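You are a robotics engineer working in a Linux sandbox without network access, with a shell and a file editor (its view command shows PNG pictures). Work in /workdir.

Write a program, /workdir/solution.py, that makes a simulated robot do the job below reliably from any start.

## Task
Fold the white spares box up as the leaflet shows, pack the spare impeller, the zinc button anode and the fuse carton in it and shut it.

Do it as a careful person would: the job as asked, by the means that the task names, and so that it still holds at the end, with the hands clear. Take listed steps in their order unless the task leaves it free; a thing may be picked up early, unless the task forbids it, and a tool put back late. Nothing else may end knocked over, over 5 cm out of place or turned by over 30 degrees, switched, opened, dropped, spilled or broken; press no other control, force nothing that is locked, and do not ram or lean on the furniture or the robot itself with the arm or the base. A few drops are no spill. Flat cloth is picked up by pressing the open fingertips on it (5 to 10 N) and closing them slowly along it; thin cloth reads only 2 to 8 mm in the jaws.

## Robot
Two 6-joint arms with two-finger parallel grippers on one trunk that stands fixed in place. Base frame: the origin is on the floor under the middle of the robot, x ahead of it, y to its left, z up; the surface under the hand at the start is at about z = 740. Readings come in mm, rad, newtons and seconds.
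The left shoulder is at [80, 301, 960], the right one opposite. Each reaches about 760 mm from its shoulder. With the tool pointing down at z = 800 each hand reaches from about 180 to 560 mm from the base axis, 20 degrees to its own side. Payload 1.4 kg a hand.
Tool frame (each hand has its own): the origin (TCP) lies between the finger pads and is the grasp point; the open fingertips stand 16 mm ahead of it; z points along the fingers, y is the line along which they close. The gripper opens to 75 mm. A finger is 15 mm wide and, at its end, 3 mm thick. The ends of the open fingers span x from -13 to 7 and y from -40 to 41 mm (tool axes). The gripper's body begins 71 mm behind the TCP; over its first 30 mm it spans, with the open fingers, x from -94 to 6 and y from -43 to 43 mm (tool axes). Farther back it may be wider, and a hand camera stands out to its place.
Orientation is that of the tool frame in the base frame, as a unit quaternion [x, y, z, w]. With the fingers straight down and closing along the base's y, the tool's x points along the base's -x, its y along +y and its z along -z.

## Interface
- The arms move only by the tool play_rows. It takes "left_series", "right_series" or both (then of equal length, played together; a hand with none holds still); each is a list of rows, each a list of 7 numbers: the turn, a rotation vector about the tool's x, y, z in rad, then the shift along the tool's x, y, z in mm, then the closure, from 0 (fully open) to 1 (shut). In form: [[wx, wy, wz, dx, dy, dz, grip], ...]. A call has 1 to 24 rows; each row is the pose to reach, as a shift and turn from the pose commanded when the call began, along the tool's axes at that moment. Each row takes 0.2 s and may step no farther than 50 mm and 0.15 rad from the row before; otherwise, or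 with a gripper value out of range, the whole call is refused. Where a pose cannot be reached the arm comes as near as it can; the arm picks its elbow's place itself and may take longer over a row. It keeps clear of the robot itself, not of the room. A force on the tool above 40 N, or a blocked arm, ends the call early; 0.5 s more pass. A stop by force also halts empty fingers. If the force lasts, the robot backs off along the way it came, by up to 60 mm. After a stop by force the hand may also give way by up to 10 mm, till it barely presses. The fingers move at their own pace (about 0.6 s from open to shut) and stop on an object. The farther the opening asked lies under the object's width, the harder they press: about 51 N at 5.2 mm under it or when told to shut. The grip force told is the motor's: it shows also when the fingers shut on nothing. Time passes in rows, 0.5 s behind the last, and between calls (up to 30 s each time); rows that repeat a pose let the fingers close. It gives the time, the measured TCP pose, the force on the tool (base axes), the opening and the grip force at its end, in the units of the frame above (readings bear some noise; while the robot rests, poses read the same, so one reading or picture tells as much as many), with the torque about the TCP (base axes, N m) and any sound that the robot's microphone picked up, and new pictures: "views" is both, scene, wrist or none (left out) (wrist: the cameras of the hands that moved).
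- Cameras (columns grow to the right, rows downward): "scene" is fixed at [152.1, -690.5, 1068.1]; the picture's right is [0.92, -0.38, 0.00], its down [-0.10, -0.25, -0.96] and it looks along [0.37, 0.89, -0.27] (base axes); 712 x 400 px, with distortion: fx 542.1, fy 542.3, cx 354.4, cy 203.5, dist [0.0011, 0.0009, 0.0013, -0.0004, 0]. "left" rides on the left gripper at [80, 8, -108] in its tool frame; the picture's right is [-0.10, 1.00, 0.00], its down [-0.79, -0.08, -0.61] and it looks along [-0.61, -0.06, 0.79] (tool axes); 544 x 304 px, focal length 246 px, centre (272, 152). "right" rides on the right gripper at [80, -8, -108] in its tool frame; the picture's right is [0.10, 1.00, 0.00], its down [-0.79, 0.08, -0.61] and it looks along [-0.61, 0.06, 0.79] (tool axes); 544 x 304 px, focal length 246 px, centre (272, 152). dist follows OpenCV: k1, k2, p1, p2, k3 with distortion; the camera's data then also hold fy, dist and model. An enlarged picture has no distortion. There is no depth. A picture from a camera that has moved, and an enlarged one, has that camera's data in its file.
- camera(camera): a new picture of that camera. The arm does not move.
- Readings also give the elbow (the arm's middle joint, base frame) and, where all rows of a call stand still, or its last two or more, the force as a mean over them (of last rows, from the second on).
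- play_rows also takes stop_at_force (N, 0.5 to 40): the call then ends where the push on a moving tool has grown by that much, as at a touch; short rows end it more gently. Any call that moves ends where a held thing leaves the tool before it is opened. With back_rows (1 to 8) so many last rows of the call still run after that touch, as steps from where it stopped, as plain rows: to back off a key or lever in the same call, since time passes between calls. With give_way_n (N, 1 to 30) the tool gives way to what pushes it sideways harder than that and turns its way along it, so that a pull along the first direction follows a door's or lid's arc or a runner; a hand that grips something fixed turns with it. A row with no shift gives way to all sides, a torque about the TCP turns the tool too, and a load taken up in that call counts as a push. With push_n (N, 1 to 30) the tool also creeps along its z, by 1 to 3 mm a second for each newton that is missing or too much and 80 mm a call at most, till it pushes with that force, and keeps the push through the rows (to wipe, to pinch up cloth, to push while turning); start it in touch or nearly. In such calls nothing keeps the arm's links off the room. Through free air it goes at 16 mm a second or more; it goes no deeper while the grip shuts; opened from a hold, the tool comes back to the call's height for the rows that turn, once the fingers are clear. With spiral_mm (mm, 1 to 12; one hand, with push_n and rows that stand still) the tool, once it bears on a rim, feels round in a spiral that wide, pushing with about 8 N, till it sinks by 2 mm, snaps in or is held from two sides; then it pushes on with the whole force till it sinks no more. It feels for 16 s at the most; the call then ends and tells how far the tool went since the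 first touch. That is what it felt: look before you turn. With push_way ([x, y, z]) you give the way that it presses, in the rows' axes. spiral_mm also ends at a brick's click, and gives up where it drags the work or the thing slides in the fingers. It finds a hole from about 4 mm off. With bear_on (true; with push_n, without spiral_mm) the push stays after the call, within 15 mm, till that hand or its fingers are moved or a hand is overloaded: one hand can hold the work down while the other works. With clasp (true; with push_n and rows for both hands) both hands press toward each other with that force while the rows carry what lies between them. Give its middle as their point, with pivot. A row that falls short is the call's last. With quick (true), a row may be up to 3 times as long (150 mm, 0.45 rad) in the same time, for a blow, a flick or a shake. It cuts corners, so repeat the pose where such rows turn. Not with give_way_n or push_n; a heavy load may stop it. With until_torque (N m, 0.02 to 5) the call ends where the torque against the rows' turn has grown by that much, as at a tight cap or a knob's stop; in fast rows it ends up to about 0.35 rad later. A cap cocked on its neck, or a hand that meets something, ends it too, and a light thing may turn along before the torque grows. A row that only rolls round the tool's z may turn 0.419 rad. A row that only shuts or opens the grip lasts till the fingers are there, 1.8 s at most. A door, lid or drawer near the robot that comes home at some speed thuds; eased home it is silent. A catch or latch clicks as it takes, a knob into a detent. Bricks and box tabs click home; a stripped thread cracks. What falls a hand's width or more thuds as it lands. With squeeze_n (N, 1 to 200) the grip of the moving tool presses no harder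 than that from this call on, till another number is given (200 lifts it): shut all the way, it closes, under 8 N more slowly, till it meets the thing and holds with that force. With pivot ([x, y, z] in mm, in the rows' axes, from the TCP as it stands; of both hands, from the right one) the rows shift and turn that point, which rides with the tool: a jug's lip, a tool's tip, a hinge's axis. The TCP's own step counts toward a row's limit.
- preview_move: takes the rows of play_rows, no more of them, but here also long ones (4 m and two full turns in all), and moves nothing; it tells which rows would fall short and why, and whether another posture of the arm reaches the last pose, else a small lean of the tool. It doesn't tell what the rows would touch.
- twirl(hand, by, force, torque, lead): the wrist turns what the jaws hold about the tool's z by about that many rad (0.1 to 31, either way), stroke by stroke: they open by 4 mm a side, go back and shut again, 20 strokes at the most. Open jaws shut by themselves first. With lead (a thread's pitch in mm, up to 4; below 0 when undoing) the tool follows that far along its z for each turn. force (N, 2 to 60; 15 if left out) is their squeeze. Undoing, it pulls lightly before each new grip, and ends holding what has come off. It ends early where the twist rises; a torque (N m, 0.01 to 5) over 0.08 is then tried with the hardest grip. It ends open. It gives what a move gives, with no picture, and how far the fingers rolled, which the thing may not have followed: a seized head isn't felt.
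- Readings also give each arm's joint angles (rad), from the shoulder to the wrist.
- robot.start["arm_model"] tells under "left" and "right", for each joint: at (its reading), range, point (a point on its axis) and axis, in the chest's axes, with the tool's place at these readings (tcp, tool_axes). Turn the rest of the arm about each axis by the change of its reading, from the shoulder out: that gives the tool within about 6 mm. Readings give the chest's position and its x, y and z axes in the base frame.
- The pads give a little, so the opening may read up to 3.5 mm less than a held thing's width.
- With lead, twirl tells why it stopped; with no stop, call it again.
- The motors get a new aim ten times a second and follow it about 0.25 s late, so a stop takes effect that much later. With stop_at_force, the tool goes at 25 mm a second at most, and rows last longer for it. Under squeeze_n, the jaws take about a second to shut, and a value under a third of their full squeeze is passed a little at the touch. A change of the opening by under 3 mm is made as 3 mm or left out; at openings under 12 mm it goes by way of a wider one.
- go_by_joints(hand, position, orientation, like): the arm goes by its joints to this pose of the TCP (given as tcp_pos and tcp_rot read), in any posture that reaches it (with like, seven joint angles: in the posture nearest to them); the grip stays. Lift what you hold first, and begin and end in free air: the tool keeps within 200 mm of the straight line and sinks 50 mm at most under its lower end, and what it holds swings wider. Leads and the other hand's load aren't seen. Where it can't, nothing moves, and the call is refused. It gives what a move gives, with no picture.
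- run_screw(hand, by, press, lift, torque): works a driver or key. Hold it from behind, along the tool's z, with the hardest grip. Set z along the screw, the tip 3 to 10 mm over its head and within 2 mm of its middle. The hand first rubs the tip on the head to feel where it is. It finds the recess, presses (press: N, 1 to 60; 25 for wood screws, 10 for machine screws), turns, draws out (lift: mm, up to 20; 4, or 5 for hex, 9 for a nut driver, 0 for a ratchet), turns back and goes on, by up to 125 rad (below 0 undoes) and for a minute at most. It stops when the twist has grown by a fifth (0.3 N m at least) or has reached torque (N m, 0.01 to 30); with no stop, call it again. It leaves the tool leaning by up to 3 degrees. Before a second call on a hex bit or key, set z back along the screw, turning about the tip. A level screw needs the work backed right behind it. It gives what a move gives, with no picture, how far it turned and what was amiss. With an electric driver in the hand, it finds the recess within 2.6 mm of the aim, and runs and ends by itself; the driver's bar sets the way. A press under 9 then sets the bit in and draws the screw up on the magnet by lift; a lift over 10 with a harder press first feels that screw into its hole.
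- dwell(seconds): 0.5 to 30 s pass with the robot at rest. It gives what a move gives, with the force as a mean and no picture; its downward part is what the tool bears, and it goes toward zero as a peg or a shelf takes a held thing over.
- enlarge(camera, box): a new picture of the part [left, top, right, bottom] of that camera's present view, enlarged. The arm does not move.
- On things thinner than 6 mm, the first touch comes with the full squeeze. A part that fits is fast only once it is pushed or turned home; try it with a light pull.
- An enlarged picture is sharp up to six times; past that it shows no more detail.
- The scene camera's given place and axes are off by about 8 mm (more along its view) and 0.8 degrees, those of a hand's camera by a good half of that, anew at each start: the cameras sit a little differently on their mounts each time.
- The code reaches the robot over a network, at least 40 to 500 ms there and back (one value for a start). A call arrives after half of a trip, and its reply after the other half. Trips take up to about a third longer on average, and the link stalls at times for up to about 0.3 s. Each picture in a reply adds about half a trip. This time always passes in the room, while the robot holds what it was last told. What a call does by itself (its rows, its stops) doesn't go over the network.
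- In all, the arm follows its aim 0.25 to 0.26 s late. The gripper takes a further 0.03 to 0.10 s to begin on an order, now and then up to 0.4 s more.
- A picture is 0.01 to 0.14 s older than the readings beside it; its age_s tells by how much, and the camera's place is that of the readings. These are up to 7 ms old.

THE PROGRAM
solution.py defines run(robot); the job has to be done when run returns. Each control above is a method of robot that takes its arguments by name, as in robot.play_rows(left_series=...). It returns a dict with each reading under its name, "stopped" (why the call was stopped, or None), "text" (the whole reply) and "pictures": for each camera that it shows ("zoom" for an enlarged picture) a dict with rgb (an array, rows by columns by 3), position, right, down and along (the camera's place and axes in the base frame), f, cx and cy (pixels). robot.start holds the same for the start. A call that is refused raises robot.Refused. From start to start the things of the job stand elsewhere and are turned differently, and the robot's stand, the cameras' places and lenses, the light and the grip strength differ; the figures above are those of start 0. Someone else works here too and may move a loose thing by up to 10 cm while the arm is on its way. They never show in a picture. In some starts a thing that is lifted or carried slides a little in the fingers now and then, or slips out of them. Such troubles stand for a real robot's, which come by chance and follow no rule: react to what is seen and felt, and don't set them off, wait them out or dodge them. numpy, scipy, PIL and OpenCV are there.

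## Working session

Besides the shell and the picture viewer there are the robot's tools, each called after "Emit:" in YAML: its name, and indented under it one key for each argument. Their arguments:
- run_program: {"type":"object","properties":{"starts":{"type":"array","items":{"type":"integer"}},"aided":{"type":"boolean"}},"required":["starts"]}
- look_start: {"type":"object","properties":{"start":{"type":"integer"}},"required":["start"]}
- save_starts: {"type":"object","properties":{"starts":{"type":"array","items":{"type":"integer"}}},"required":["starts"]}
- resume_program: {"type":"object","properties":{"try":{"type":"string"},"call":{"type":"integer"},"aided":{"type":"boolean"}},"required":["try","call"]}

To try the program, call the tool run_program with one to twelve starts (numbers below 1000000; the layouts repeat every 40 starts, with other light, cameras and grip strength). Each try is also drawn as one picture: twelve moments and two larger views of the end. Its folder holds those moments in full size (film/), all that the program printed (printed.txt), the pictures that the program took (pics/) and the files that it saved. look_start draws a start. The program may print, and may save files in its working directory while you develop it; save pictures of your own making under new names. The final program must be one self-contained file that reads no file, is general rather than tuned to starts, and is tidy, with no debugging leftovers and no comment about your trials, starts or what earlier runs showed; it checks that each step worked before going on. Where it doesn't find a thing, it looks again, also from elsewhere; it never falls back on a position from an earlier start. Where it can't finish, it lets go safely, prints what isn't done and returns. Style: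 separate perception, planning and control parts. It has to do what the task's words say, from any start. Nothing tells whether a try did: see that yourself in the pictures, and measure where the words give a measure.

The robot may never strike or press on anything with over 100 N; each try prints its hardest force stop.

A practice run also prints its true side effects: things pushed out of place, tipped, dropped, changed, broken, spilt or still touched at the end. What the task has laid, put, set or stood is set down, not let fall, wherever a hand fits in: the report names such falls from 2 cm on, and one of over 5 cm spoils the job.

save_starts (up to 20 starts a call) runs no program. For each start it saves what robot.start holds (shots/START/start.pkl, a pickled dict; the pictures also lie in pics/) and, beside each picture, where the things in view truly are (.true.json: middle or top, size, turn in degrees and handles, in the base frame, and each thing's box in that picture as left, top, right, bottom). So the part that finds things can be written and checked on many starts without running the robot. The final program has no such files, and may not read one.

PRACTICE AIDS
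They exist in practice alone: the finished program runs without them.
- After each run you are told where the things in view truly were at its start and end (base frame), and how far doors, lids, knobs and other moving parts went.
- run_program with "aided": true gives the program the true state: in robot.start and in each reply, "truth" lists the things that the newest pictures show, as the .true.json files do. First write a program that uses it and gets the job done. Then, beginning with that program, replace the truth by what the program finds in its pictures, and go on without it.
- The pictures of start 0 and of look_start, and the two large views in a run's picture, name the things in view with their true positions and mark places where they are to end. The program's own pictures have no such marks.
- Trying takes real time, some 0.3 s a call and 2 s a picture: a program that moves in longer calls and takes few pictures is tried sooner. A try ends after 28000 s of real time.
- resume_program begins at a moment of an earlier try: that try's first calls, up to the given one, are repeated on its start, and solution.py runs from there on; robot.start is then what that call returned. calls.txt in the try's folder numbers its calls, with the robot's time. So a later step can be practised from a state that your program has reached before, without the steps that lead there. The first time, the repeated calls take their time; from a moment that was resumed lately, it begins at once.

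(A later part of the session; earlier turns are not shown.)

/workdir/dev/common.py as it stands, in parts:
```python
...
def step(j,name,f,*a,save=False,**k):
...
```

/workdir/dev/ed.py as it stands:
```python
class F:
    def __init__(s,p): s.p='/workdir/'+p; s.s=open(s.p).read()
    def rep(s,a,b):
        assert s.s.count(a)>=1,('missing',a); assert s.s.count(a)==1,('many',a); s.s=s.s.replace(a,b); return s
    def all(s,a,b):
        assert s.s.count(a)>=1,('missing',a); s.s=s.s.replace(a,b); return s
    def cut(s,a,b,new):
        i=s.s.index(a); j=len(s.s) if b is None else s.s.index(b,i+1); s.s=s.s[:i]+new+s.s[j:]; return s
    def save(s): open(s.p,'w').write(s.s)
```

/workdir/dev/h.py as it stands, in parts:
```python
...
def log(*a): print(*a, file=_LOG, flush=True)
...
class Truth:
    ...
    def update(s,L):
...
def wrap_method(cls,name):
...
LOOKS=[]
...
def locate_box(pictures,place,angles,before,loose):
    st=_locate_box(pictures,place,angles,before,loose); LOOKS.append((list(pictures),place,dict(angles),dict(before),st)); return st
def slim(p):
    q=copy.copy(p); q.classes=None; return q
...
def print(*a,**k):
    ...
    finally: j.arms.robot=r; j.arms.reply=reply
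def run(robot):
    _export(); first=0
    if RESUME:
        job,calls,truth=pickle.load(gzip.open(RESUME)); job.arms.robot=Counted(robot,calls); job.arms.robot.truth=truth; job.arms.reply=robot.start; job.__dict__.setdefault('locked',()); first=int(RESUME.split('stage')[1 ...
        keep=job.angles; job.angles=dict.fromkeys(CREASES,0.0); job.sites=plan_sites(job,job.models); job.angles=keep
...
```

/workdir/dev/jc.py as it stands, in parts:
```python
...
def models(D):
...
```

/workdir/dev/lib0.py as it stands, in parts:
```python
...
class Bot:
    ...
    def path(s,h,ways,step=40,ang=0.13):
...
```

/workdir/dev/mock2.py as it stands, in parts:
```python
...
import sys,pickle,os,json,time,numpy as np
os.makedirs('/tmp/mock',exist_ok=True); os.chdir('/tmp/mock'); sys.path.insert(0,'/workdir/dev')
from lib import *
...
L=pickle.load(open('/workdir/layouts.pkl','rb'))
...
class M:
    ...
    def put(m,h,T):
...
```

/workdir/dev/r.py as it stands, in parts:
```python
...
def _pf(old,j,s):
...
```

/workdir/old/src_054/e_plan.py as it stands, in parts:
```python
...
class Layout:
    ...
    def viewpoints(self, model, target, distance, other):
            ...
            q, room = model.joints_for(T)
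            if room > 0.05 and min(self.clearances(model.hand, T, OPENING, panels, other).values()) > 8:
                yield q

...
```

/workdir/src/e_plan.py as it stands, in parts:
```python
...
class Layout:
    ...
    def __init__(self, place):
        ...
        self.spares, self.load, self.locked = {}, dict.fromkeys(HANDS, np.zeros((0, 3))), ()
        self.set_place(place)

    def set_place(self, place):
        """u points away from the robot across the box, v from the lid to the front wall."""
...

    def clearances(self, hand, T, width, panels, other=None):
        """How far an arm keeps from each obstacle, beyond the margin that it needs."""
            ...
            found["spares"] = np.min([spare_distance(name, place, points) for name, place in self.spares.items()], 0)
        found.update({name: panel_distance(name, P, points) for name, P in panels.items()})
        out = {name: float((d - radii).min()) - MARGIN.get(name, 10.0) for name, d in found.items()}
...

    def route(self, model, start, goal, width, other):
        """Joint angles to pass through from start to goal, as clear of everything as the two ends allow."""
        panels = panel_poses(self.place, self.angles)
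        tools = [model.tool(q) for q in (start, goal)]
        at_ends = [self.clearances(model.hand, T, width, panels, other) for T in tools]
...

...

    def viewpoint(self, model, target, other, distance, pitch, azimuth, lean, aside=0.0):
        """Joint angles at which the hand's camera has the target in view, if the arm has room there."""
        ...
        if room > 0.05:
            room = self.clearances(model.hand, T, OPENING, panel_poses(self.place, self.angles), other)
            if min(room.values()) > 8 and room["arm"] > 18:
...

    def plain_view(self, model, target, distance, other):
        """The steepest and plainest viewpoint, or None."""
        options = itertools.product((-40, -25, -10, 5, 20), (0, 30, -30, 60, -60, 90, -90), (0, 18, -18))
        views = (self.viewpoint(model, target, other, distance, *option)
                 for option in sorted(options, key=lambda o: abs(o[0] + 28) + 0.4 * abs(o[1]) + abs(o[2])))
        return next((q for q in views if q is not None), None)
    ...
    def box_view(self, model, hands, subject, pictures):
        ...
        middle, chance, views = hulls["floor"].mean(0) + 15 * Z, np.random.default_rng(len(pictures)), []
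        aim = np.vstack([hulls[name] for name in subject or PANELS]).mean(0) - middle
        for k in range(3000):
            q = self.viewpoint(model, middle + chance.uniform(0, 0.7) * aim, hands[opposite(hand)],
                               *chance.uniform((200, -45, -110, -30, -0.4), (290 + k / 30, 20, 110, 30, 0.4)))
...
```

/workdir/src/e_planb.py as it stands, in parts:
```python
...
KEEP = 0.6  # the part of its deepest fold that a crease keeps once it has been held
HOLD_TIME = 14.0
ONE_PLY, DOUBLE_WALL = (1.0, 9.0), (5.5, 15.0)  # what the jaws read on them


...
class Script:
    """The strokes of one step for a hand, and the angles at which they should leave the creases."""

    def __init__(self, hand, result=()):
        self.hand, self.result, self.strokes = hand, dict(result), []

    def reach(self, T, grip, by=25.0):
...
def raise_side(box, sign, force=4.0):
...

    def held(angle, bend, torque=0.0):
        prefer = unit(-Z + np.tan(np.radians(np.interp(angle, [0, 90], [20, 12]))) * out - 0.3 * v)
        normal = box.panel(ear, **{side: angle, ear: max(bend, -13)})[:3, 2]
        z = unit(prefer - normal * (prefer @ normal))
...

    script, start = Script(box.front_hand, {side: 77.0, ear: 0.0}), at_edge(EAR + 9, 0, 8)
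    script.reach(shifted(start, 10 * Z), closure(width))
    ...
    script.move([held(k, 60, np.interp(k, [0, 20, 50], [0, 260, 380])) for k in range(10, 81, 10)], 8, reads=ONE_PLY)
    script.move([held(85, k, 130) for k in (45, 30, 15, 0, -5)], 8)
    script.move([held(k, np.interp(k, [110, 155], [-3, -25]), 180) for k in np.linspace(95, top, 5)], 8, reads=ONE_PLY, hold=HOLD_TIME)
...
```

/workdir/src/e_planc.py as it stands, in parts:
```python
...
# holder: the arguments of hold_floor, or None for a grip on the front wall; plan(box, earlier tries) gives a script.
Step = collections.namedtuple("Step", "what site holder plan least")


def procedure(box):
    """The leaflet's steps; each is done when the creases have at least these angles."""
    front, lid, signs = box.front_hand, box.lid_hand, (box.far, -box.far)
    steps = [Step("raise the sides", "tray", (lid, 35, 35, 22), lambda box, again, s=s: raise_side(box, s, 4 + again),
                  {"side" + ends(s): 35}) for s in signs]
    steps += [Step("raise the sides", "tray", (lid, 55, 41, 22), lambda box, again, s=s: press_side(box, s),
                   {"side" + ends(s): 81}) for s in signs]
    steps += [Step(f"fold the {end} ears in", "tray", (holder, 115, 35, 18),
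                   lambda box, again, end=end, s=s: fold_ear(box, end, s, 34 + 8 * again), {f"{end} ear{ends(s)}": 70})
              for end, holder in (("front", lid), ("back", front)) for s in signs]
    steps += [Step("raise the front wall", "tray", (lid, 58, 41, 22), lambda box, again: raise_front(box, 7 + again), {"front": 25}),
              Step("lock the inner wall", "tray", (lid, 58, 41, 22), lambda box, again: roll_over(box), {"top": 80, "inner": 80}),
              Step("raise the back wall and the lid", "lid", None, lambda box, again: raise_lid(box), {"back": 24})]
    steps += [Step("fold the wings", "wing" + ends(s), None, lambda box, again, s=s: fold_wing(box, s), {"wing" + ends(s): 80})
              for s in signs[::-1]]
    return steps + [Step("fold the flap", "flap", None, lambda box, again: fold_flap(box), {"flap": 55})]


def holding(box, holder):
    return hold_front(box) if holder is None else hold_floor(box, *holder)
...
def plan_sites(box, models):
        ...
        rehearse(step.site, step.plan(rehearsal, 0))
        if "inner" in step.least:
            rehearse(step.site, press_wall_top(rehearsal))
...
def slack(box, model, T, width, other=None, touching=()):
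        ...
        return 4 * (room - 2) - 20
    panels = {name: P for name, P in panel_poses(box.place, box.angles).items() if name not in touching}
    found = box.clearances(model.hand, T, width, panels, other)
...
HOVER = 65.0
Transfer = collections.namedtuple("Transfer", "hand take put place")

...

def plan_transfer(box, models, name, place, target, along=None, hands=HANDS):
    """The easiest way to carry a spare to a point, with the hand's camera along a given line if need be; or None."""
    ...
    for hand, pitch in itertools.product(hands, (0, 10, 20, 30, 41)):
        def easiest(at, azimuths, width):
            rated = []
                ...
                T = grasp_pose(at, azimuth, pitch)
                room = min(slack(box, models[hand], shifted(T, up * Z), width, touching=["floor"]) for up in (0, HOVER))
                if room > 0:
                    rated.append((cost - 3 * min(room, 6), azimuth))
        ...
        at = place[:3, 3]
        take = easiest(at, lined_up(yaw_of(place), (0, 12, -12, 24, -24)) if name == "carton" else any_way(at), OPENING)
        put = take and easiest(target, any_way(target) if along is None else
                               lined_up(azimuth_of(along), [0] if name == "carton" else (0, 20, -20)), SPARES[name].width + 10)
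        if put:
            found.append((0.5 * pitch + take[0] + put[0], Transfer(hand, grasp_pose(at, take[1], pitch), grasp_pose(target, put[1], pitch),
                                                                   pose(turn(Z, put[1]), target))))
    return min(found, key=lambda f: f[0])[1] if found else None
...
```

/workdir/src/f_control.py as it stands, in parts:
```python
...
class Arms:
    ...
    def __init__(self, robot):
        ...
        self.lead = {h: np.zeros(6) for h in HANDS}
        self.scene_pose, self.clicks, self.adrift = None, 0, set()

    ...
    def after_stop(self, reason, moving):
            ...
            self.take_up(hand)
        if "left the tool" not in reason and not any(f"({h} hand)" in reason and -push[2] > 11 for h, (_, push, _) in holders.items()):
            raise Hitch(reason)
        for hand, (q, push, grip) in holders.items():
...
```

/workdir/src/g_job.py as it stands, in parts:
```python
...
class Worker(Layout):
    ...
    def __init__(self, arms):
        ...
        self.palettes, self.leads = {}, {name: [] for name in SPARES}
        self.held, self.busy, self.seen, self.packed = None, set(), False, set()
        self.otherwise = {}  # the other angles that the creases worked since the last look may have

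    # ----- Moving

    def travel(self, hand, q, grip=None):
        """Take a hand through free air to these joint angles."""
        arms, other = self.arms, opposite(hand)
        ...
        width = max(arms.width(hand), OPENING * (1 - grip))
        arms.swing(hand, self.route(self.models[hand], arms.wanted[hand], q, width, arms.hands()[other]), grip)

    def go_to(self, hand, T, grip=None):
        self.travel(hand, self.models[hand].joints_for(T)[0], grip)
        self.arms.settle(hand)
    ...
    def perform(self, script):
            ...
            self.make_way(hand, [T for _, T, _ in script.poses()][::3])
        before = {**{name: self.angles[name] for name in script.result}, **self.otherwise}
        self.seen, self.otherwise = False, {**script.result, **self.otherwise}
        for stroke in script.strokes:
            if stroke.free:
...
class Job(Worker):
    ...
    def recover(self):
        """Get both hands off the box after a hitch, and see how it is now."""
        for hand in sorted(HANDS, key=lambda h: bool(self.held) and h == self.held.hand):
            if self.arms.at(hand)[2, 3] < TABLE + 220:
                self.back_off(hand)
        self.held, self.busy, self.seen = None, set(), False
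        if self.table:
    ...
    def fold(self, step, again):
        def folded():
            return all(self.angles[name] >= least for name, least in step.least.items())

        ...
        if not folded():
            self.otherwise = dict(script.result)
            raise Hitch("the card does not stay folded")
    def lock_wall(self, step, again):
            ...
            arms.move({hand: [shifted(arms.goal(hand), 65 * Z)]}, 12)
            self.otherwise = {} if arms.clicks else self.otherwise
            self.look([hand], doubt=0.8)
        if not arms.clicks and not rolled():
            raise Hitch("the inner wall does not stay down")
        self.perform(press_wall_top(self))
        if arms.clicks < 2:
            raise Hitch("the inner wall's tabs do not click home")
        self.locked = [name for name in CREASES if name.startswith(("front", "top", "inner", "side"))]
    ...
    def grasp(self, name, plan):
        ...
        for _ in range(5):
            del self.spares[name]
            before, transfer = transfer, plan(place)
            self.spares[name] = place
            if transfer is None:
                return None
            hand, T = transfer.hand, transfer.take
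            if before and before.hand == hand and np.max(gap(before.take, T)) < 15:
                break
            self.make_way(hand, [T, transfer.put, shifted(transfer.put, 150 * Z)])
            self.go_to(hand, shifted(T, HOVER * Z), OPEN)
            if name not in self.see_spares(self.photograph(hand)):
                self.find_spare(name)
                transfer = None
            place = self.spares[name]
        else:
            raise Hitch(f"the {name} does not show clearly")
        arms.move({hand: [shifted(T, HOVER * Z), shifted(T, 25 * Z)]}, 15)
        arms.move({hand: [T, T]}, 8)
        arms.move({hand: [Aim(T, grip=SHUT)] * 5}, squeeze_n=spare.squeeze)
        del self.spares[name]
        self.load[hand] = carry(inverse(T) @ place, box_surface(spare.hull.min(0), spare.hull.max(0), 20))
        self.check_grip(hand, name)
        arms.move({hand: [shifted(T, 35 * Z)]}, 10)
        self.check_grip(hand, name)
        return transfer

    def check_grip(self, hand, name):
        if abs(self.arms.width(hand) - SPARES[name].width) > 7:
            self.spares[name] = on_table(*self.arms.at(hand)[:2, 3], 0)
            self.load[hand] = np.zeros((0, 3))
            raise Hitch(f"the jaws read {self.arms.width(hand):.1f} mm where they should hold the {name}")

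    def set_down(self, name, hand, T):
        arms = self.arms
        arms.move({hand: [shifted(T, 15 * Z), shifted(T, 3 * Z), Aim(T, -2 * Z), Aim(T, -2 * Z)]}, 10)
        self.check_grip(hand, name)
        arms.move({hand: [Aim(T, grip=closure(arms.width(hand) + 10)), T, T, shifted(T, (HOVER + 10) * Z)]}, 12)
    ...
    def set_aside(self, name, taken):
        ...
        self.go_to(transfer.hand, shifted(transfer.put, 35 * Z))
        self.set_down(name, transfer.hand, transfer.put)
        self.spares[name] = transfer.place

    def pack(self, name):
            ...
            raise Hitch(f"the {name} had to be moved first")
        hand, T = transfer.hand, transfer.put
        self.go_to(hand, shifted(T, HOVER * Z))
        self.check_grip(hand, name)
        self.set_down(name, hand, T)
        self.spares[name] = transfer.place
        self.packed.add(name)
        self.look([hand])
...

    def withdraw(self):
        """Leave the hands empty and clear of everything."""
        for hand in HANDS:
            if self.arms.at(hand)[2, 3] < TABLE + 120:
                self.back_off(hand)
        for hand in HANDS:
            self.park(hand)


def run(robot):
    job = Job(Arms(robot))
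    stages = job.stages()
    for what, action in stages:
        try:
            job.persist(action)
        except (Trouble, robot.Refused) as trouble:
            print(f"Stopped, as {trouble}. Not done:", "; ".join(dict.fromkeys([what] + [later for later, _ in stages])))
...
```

```bash
cd /workdir && cp -r src old/src_1105 && cat > /tmp/e1.py <<'EOF'
import sys; sys.path.insert(0,'/workdir/dev')
from ed import F
# A: hover along the tool
F('src/e_planc.py').rep('''                room = min(slack(box, models[hand], shifted(T, up * Z), width, touching=["floor"]) for up in (0, HOVER))
''','''                room = min(slack(box, models[hand], A, width, touching=["floor"]) for A in (T, above(T)))
''').rep("def easiest(at, azimuths, width):","def easiest(at, azimuths, width, above):"
).rep('''if name == "carton" else any_way(at), OPENING)''','''if name == "carton" else any_way(at), OPENING, before_taking)'''
).rep('''(0, 20, -20)), SPARES[name].width + 10)''','''(0, 20, -20)), SPARES[name].width + 10, before_putting)'''
).rep('''def plan_transfer(''','''def before_taking(T):
    return backed(T, HOVER)


def before_putting(T):
    return shifted(T, HOVER * Z)


def plan_transfer('''
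).rep('''    panels = {name: P for name, P in panel_poses(box.place, box.angles).items() if name not in touching}''',
'''    panels = {name: (P, 0.0) for name, P in panel_poses(box.place, box.angles).items() if name not in touching}'''
# C: ranges
).rep('''Step = collections.namedtuple("Step", "what site holder plan least")''','''Step = collections.namedtuple("Step", "what site holder plan ranges")'''
).cut('def procedure(box):','def holding(','''def procedure(box):
    """The leaflet's steps; each is done when the creases' angles are within these ranges."""
    front, lid, signs = box.front_hand, box.lid_hand, (box.far, -box.far)
    steps = [Step("raise the sides", "tray", (lid, 35, 35, 22), lambda box, again, s=s: raise_side(box, s, 4 + again),
                  {"side" + ends(s): (35, 120), "front ear" + ends(s): (-40, BENT_EAR)}) for s in signs]
    steps += [Step("raise the sides", "tray", (lid, 55, 41, 22), lambda box, again, s=s: press_side(box, s),
                   {"side" + ends(s): (81, 120)}) for s in signs]
    steps += [Step(f"fold the {end} ears in", "tray", (holder, 115, 35, 18),
                   lambda box, again, end=end, s=s: fold_ear(box, end, s, 34 + 8 * again), {f"{end} ear{ends(s)}": (70, 120)})
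              for end, holder in (("front", lid), ("back", front)) for s in signs]
    steps += [Step("raise the front wall", "tray", (lid, 58, 41, 22), lambda box, again: raise_front(box, 7 + again), {"front": (25, 120)}),
              Step("lock the inner wall", "tray", (lid, 58, 41, 22), lambda box, again: roll_over(box), {"top": (80, 100), "inner": (80, 100)}),
              Step("raise the back wall and the lid", "lid", None, lambda box, again: raise_lid(box), {"back": (24, 100)})]
    steps += [Step("fold the wings", "wing" + ends(s), None, lambda box, again, s=s: fold_wing(box, s), {"wing" + ends(s): (80, 120)})
              for s in signs[::-1]]
    return steps + [Step("fold the flap", "flap", None, lambda box, again: fold_flap(box), {"flap": (55, 120)})]


''').rep('if "inner" in step.least:','if "inner" in step.ranges:').save()

f=F('src/e_planb.py')
f.rep('''HOLD_TIME = 14.0
''','''HOLD_TIME = 14.0
BENT_EAR = 18.0  # an ear that is bent more than this keeps its side from folding
''').rep('''    """The strokes of one step for a hand, and the angles at which they should leave the creases."""

    def __init__(self, hand, result=()):
        self.hand, self.result, self.strokes = hand, dict(result), []
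''','''    """The strokes of one step for a hand, and the angles at which they leave the creases if all goes well, or if not."""

    def __init__(self, hand, result=(), mishap=()):
        self.hand, self.result, self.mishap, self.strokes = hand, dict(result), {**dict(result), **dict(mishap)}, []
''').rep('''    def held(angle, bend, torque=0.0):''','''    def held(angle, bend, torque=0.0, least=-13.0):'''
).rep("ear: max(bend, -13)})","ear: max(bend, least)})"
).cut('''    script, start = Script(box.front_hand, {side: 77.0, ear: 0.0})''','''    script.move([held(85, k, 130)''','''    script, start = Script(box.front_hand, {side: 77.0, ear: 0.0}, {ear: 35.0}), at_edge(EAR + 9, 0, 8)
    begin, bent = box.angles[side], box.angles[ear]
    if bent > BENT_EAR:
        T = held(begin, bent, least=50).T
        script.reach(backed(T, 35), closure(width))
        script.pinch(held(begin, 60).T, 20, [T])
    else:
        script.reach(shifted(start, 10 * Z), closure(width))
        script.move([shifted(start, 3 * Z), Aim(start, -2 * Z), Aim(at_edge(EAR, 0, 8), -2 * Z - v),
                     Aim(at_edge(EAR - 2, 0, 8), -2 * Z - force * v)], 5)
        script.move([Aim(at_edge(EAR - 3, k, 8 - k / 2), -force * (cosd(k) * v + sind(k) * Z)
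                         + min(0.05 * k, 1) * (cosd(k) * Z - sind(k) * v)) for k in range(4, 33, 4)], 4)
        script.move([at_edge(EAR, 32, -8), at_edge(EAR + 14, 28, 0), at_edge(EAR + 14, 10, 25)], 8)
        script.move([shifted(at_edge(r, 0, 30), 1.5 * Z) for r in (EAR + 12, EAR - 5)]
                    + [at_edge(r, k, 30) for r, k in ((52, 5), (50, 15), (47, 28), (43, 45), (40, 60))], 5)
        script.pinch(held(0, 60).T, 20)
    script.move([held(k, 60, np.interp(k, [0, 20, 50], [0, 260, 380])) for k in range(10, 81, 10) if k > min(begin, 75)], 8, reads=ONE_PLY)
''').save()

# B: sway
f=F('src/e_plan.py')
f.rep('''        self.set_place(place)

    def set_place''','''        self.otherwise = {}  # the other angles that the creases worked since the last look may have
        self.set_place(place)

    def set_place''').rep('''    def clearances(self''','''    def panels(self):
        """Each panel's pose, and how far from there it may truly be."""
        hulls, sway = box_hulls(self.place, self.angles), np.zeros(len(PANELS))
        for name, doubt in {**dict.fromkeys(self.loose(), 2), **dict.fromkeys(self.otherwise, 7)}.items():
            bent = box_hulls(self.place, {**self.angles, name: self.angles[name] + doubt})
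            sway = np.hypot(sway, [np.linalg.norm(a - b, axis=1).max() for a, b in zip(hulls, bent)])
        return {name: (P, far) for (name, P), far in zip(panel_poses(self.place, self.angles).items(), sway)}

    def clearances(self''').rep("panel_distance(name, P, points) for name, P in panels.items()","panel_distance(name, P, points) - sway for name, (P, sway) in panels.items()"
).rep('''        panels = panel_poses(self.place, self.angles)
        tools''','''        panels = self.panels()
        tools''').rep("def viewpoint(self, model, target, other, distance,","def viewpoint(self, model, target, panels, other, distance,"
).rep("self.clearances(model.hand, T, OPENING, panel_poses(self.place, self.angles), other)","self.clearances(model.hand, T, OPENING, panels, other)"
).rep('''(0, 18, -18))
        views = (self.viewpoint(model, target, other,''','''(0, 18, -18))
        panels = self.panels()
        views = (self.viewpoint(model, target, panels, other,'''
).rep('''        aim = np.vstack([hulls[name] for name in subject or PANELS]).mean(0) - middle
''','''        aim, panels = np.vstack([hulls[name] for name in subject or PANELS]).mean(0) - middle, self.panels()
''').rep("* aim, hands[opposite(hand)],","* aim, panels, hands[opposite(hand)],").save()

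f=F('src/g_job.py')
f.rep('''        self.otherwise = {}  # the other angles that the creases worked since the last look may have
''','').rep('''arms.hands()[other]), grip)
''','''arms.hands()[other]), grip)
        if gap(arms.at(hand), arms.goal(hand))[0] > 30:
            raise Hitch(f"the {hand} hand is held up on its way")
''').rep("{**script.result, **self.otherwise}\n        for","{**script.mishap, **self.otherwise}\n        for"
).rep('''            return all(self.angles[name] >= least for name, least in step.least.items())''','''            return all(low <= self.angles[name] <= high for name, (low, high) in step.ranges.items())'''
).all("step.least","step.ranges").rep("self.otherwise = dict(script.result)","self.otherwise = script.mishap"
).rep('''            self.otherwise = {} if arms.clicks else self.otherwise
            self.look([hand], doubt=0.8)
        if not arms.clicks and not rolled():
            raise Hitch("the inner wall does not stay down")
        self.perform(press_wall_top(self))
        if arms.clicks < 2:
''','''            self.otherwise = {}
            self.look([hand], doubt=0.8)
        self.perform(press_wall_top(self))
        if arms.clicks < 2:
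            self.otherwise = {"front": 50.0, "top": 45.0, "inner": 30.0}
''').rep("self.go_to(hand, shifted(T, HOVER * Z), OPEN)","self.go_to(hand, before_taking(T), OPEN)"
).rep("[shifted(T, HOVER * Z), shifted(T, 25 * Z)]","[before_taking(T), backed(T, 28)]"
).rep("        self.go_to(hand, shifted(T, HOVER * Z))\n","        self.go_to(hand, before_putting(T))\n").save()
EOF
python3 /tmp/e1.py && grep -n "least" src/g_job.py src/e_planc.py; cat dev/mock2.py
```

```text
src/e_planc.py:113:    """The least room that a pose near the table leaves, beyond the margins."""
"""kinematic dry run with true perception: python3 dev/mock2.py LAYOUT..."""
import sys,pickle,os,json,time,numpy as np
os.makedirs('/tmp/mock',exist_ok=True); os.chdir('/tmp/mock'); sys.path.insert(0,'/workdir/dev')
from lib import *
from lib import _G
L=pickle.load(open('/workdir/layouts.pkl','rb'))
REAL=pickle.load(open('/workdir/real.pkl','rb')) if os.path.exists('/workdir/real.pkl') else {}
class Refused(Exception): pass
class M:
    Refused=Refused
    def __init__(m,st): m.start=st; m.r=dict(st); m.aim={h:forward(h,joints_read(h,st)) for h in HANDS}; m.calls=0; m.w=None
    def put(m,h,T):
        q,room=solve_arm(h,T); sg=SIDE[h]; m.aim[h]=T
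        m.r[h+'_joint angles']=[-sg*q[0],q[1],0,q[2],q[3],np.pi/2+sg*q[4],-sg*q[5]]; return room,q
    def play_rows(m,**k):
        m.r=dict(m.r,stopped=None,text=''); m.calls+=1
        for h in HANDS:
            rows=k.get(h+'_series')
            if rows:
                A=m.aim[h]; prev=A; assert len(rows)<=24
                for r in rows:
                    T=A@pose(spin(r[:3]),r[3:6]); d,a=gap(prev,T); prev=T
                    assert d<50 and a<8.59
                    m.put(h,T)
                m.r[h+'_grip_width']=75*(1-rows[-1][6])
        return m.r
    def dwell(m,seconds): return m.r
FULL=os.environ.get('FULL'); NOTE={}; CUR=['']
def note(k,v):
    k=CUR[0]+':'+k
    if v<NOTE.get(k,1e9): NOTE[k]=round(v)
_play=Arms.play
def play(a,series,**o):
    j=J[0]
    for h,rows in series.items():
        g=opposite(h)
        for i,(q,push,grip) in enumerate(rows):
            if i%3 and i<len(rows)-1: continue
            oth=a.model[g].tool(series[g][min(i,len(series[g])-1)][0]) if g in series else a.goal(g)
            c=j.clearances(h,a.model[h].tool(q),75*(1-grip),{},(oth,a.width(g))); c.pop('table'); c.pop('spares',0)
            c['joint']=np.degrees(min((q-JOINT_LOW).min(),(JOINT_HIGH-q).min()))
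            for k,v in c.items():
                if v<(-8 if k=='arm' else -2): note(k,v)
    _play(a,series,**o)
Arms.play=play; Arms.settle=lambda *a,**k:None
J=[None]
class MJ(Job):
    def survey(j):
        d=L[j.s]; j.arms.play({h:[(PARK[h],NO_PUSH,OPEN)] for h in HANDS}); j.set_place(d['B'])
        if j.s in REAL: j.leaflet,j.table,j.spares=REAL[j.s][0],Table(*REAL[j.s][1]),dict(REAL[j.s][2])
        else:
            j.leaflet=d['L']; j.table=Table(*d['o']); T=things(j.s)
            for k,n in {'spare impeller':'impeller','zinc button anode':'anode','fuse carton':'carton'}.items(): j.spares[n]=on_table(*T[k]['centre'][:2],T[k].get('yaw',0))
        j.bench=Bench(j.place); j.bench.votes['all']+=5; j.bench.votes['table']+=5
        j.sites=plan_sites(j,j.models)
    def calibrate(j,*a): pass
    def look(j,hands,subject=(),doubt=1):
        h=hands[0]; j.otherwise={}
        if opposite(h) not in j.busy: j.park(opposite(h))
        q=j.box_view(j.models[h],j.arms.hands(),subject,[]) if FULL else j.plain_view(j.models[h],j.place[:3,3],320,j.arms.hands()[opposite(h)])
        if q is None: note('noview',0)
        else: j.travel(h,q)
        j.seen=True
    def photograph(j,c): return None
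    def see_spares(j,p): return list(j.spares)
    def check_grip(j,*a): pass
    def travel(j,h,q,grip=None):
        Job.travel(j,h,q,grip)
        if j.tight<-3: note('route',j.tight)
    def perform(j,s):
        s.strokes=[k._replace(reads=None) for k in s.strokes]; Job.perform(j,s); j.arms.clicks+=1
    def set_aside(j,name,taken):
        a=j.spares[name]; Job.set_aside(j,name,taken); j.moves.append(f"{name[0]}{a[:2,3].round().astype(int)}>{j.spares[name][:2,3].round().astype(int)}".replace(' ',','))
for s in map(int,sys.argv[1:]):
    r=M(start(s)); j=MJ(Arms(r)); j.s=s; j.moves=[]; J[0]=j; NOTE.clear(); t=time.time(); res='ok'
    try:
        for k,(what,act) in enumerate(j.stages()): CUR[0]=str(k); j.persist(act)
    except Trouble as e: res=f'TROUBLE {what}: {e}'
    except KeyError as e: res='nodata'
    print(s,res,f"{time.time()-t:.0f}s c{r.calls}",' '.join(f"{n[0]}{x.place[0,3]:.0f},{x.place[1,3]:.0f}={x.score:.0f}" for n,x in j.sites.items() if n=='tray' or x.score<8),*j.moves,NOTE,flush=True)
```

```bash
cd /workdir && cat > /tmp/e2.py <<'EOF'
import sys; sys.path.insert(0,'/workdir/dev')
from ed import F
F('src/e_planb.py').rep("dict(result), {**dict(result), **dict(mishap)}, []","dict(result), dict(mishap), []").save()
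F('src/e_plan.py').rep('''        self.set_place(place)

    def set_place(self, place):
        """u points away from the robot across the box, v from the lid to the front wall."""
''','''        self.packed = set()
        self.set_place(place)

    def set_place(self, place):
        """u points away from the robot across the box, v from the lid to the front wall."""
        self.spares.update({name: place @ inverse(self.place) @ self.spares[name] for name in self.packed})
''').save()
F('src/e_planc.py').rep('''"hand take put place")''','''"name hand take put origin place")'''
).rep('''Transfer(hand, grasp_pose(at, take[1], pitch), grasp_pose(target, put[1], pitch),
                                                                   pose(turn(Z, put[1]), target))))''','''Transfer(name, hand, grasp_pose(at, take[1], pitch), grasp_pose(target, put[1], pitch),
                                                                   place, pose(turn(Z, put[1]), target))))''').save()
F('src/f_control.py').rep('''self.scene_pose, self.clicks, self.adrift = None, 0, set()''','''self.scene_pose, self.clicks, self.adrift, self.carried = None, 0, set(), None'''
).rep('''        if "left the tool" not in reason and not any(f"({h} hand)" in reason and -push[2] > 11 for h, (_, push, _) in holders.items()):
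            raise''','''        let_card_go = "left the tool" in reason and not self.carried
        if not let_card_go and not any(f"({h} hand)" in reason and -push[2] > 11 for h, (_, push, _) in holders.items()):
            raise''').save()
f=F('src/g_job.py')
f.rep("self.held, self.busy, self.seen, self.packed = None, set(), False, set()","self.held, self.busy, self.seen = None, set(), False"
).rep('''        before = {**{name: self.angles[name] for name in script.result}, **self.otherwise}
        self.seen, self.otherwise = False, {**script.mishap, **self.otherwise}''','''        before = {**{name: self.angles[name] for name in script.result}, **script.mishap, **self.otherwise}
        self.seen, self.otherwise = False, {**script.result, **script.mishap, **self.otherwise}'''
).rep("self.otherwise = script.mishap\n","self.otherwise = {**script.result, **script.mishap}\n"
).rep('''        """Get both hands off the box after a hitch, and see how it is now."""
''','''        """Get both hands empty and off the box after a hitch, and see how it is now."""
        self.put_back()
''').cut('''        del self.spares[name]
        self.load[hand] = carry(''','''    def set_aside(''','''        del self.spares[name]
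        arms.carried, self.load[hand] = transfer, carry(inverse(T) @ place, box_surface(spare.hull.min(0), spare.hull.max(0), 20))
        self.check_grip()
        arms.move({hand: [shifted(T, 35 * Z)]}, 10)
        self.check_grip()
        return transfer

    def holds_spare(self):
        return abs(self.arms.width(self.arms.carried.hand) - SPARES[self.arms.carried.name].width) < 7

    def check_grip(self):
        if not self.holds_spare():
            raise Hitch(f"the {self.arms.carried.name} is not in the jaws")

    def leave_spare(self, place):
        carried, self.arms.carried = self.arms.carried, None
        self.spares[carried.name], self.load[carried.hand] = place, np.zeros((0, 3))

    def set_down(self, T, place):
        """Lower the carried spare till it stands, and let go."""
        arms, hand = self.arms, self.arms.carried.hand
        arms.move({hand: [shifted(T, 15 * Z), shifted(T, 3 * Z), Aim(T, -2 * Z), Aim(T, -2 * Z)]}, 10)
        self.check_grip()
        self.leave_spare(place)
        arms.move({hand: [Aim(T, grip=closure(arms.width(hand) + 10)), T, T, shifted(T, (HOVER + 10) * Z)]}, 12)

    def put_back(self):
        """Return a carried spare to where it was taken; if it has slipped out, it is taken to be below the hand."""
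        carried = self.arms.carried
        if carried and self.holds_spare():
            self.go_to(carried.hand, shifted(carried.take, 35 * Z))
            self.set_down(carried.take, carried.origin)
        elif carried:
            self.leave_spare(on_table(*self.arms.at(carried.hand)[:2, 3], 0))

''').rep('''        self.set_down(name, transfer.hand, transfer.put)
        self.spares[name] = transfer.place
''','''        self.set_down(transfer.put, transfer.place)
''').cut('''        hand, T = transfer.hand, transfer.put
''','''        self.packed.add''','''        hand = transfer.hand
        self.go_to(hand, before_putting(transfer.put))
        fit = locate_box([self.box_picture(hand)], self.place, self.angles, self.angles, self.loose())
        if fit.misfit() < 2 * GOOD_FIT and gap(fit.shape.place, self.place)[0] > 15:
            self.set_place(fit.shape.place)
            raise Hitch("the box has been moved")
        self.set_down(transfer.put, transfer.place)
''').cut('''    def withdraw(self):''','''def run(''','''    def withdraw(self):
        """Leave the hands empty and clear of everything."""
        for _ in range(3):
            try:
                self.put_back()
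                for hand in HANDS:
                    if self.arms.at(hand)[2, 3] < TABLE + 120:
                        self.back_off(hand)
                for hand in HANDS:
                    self.park(hand)
                return
            except (Hitch, self.arms.robot.Refused) as hitch:
                print("While withdrawing:", hitch)


''').save()
F('dev/h.py').rep("job.__dict__.setdefault('locked',());","job.__dict__.setdefault('locked',()); job.arms.__dict__.setdefault('carried',None);"
).rep('''def slim(p):''','''@wrap_method(Job,'set_down')
def _sd(old,j,T,place):
    if LOOKS and len(LOOKS[-1][0])==1: f=LOOKS[-1][4]; log('  glance',j.arms.robot.calls,f"mis {f.misfit():.2f}",np.array(gap(f.shape.place,j.place)))
    old(j,T,place)
def slim(p):''').save()
F('dev/mock2.py').rep("    def check_grip(j,*a): pass\n","    def check_grip(j,*a): pass\n    def box_picture(j,h): return None\n").rep("for s in map(int,sys.argv[1:]):","_G['locate_box']=lambda *a:type('F',(),{'misfit':lambda s:9})()\nfor s in map(int,sys.argv[1:]):\n    if L[s]['L'] is None and s not in REAL: print(s,'no leaflet'); continue").save()
EOF
python3 /tmp/e2.py && echo "TRIES=3" > dev/r.py && ./b.sh dev/h.py dev/r.py && time python3 dev/mock2.py 3 21 2>&1 | tail -12 | cut -c1-400
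```

```text
3 ok 17s c214 t400,-20=24 {'3:arm': -15, '4:arm': -30, '5:arm': -36, '6:arm': -11, '7:arm': -25, '8:arm': -11, '9:arm': -20, '11:arm': -36, '12:arm': -17}
21 ok 23s c237 t418,-20=18 a[415,491]>[410,580] {'3:arm': -18, '4:arm': -30, '5:arm': -36, '6:arm': -11, '7:arm': -25, '8:arm': -11, '9:arm': -20, '11:arm': -36, '12:arm': -17}
real	0m41.446s
user	0m41.044s
sys	0m0.209s
```

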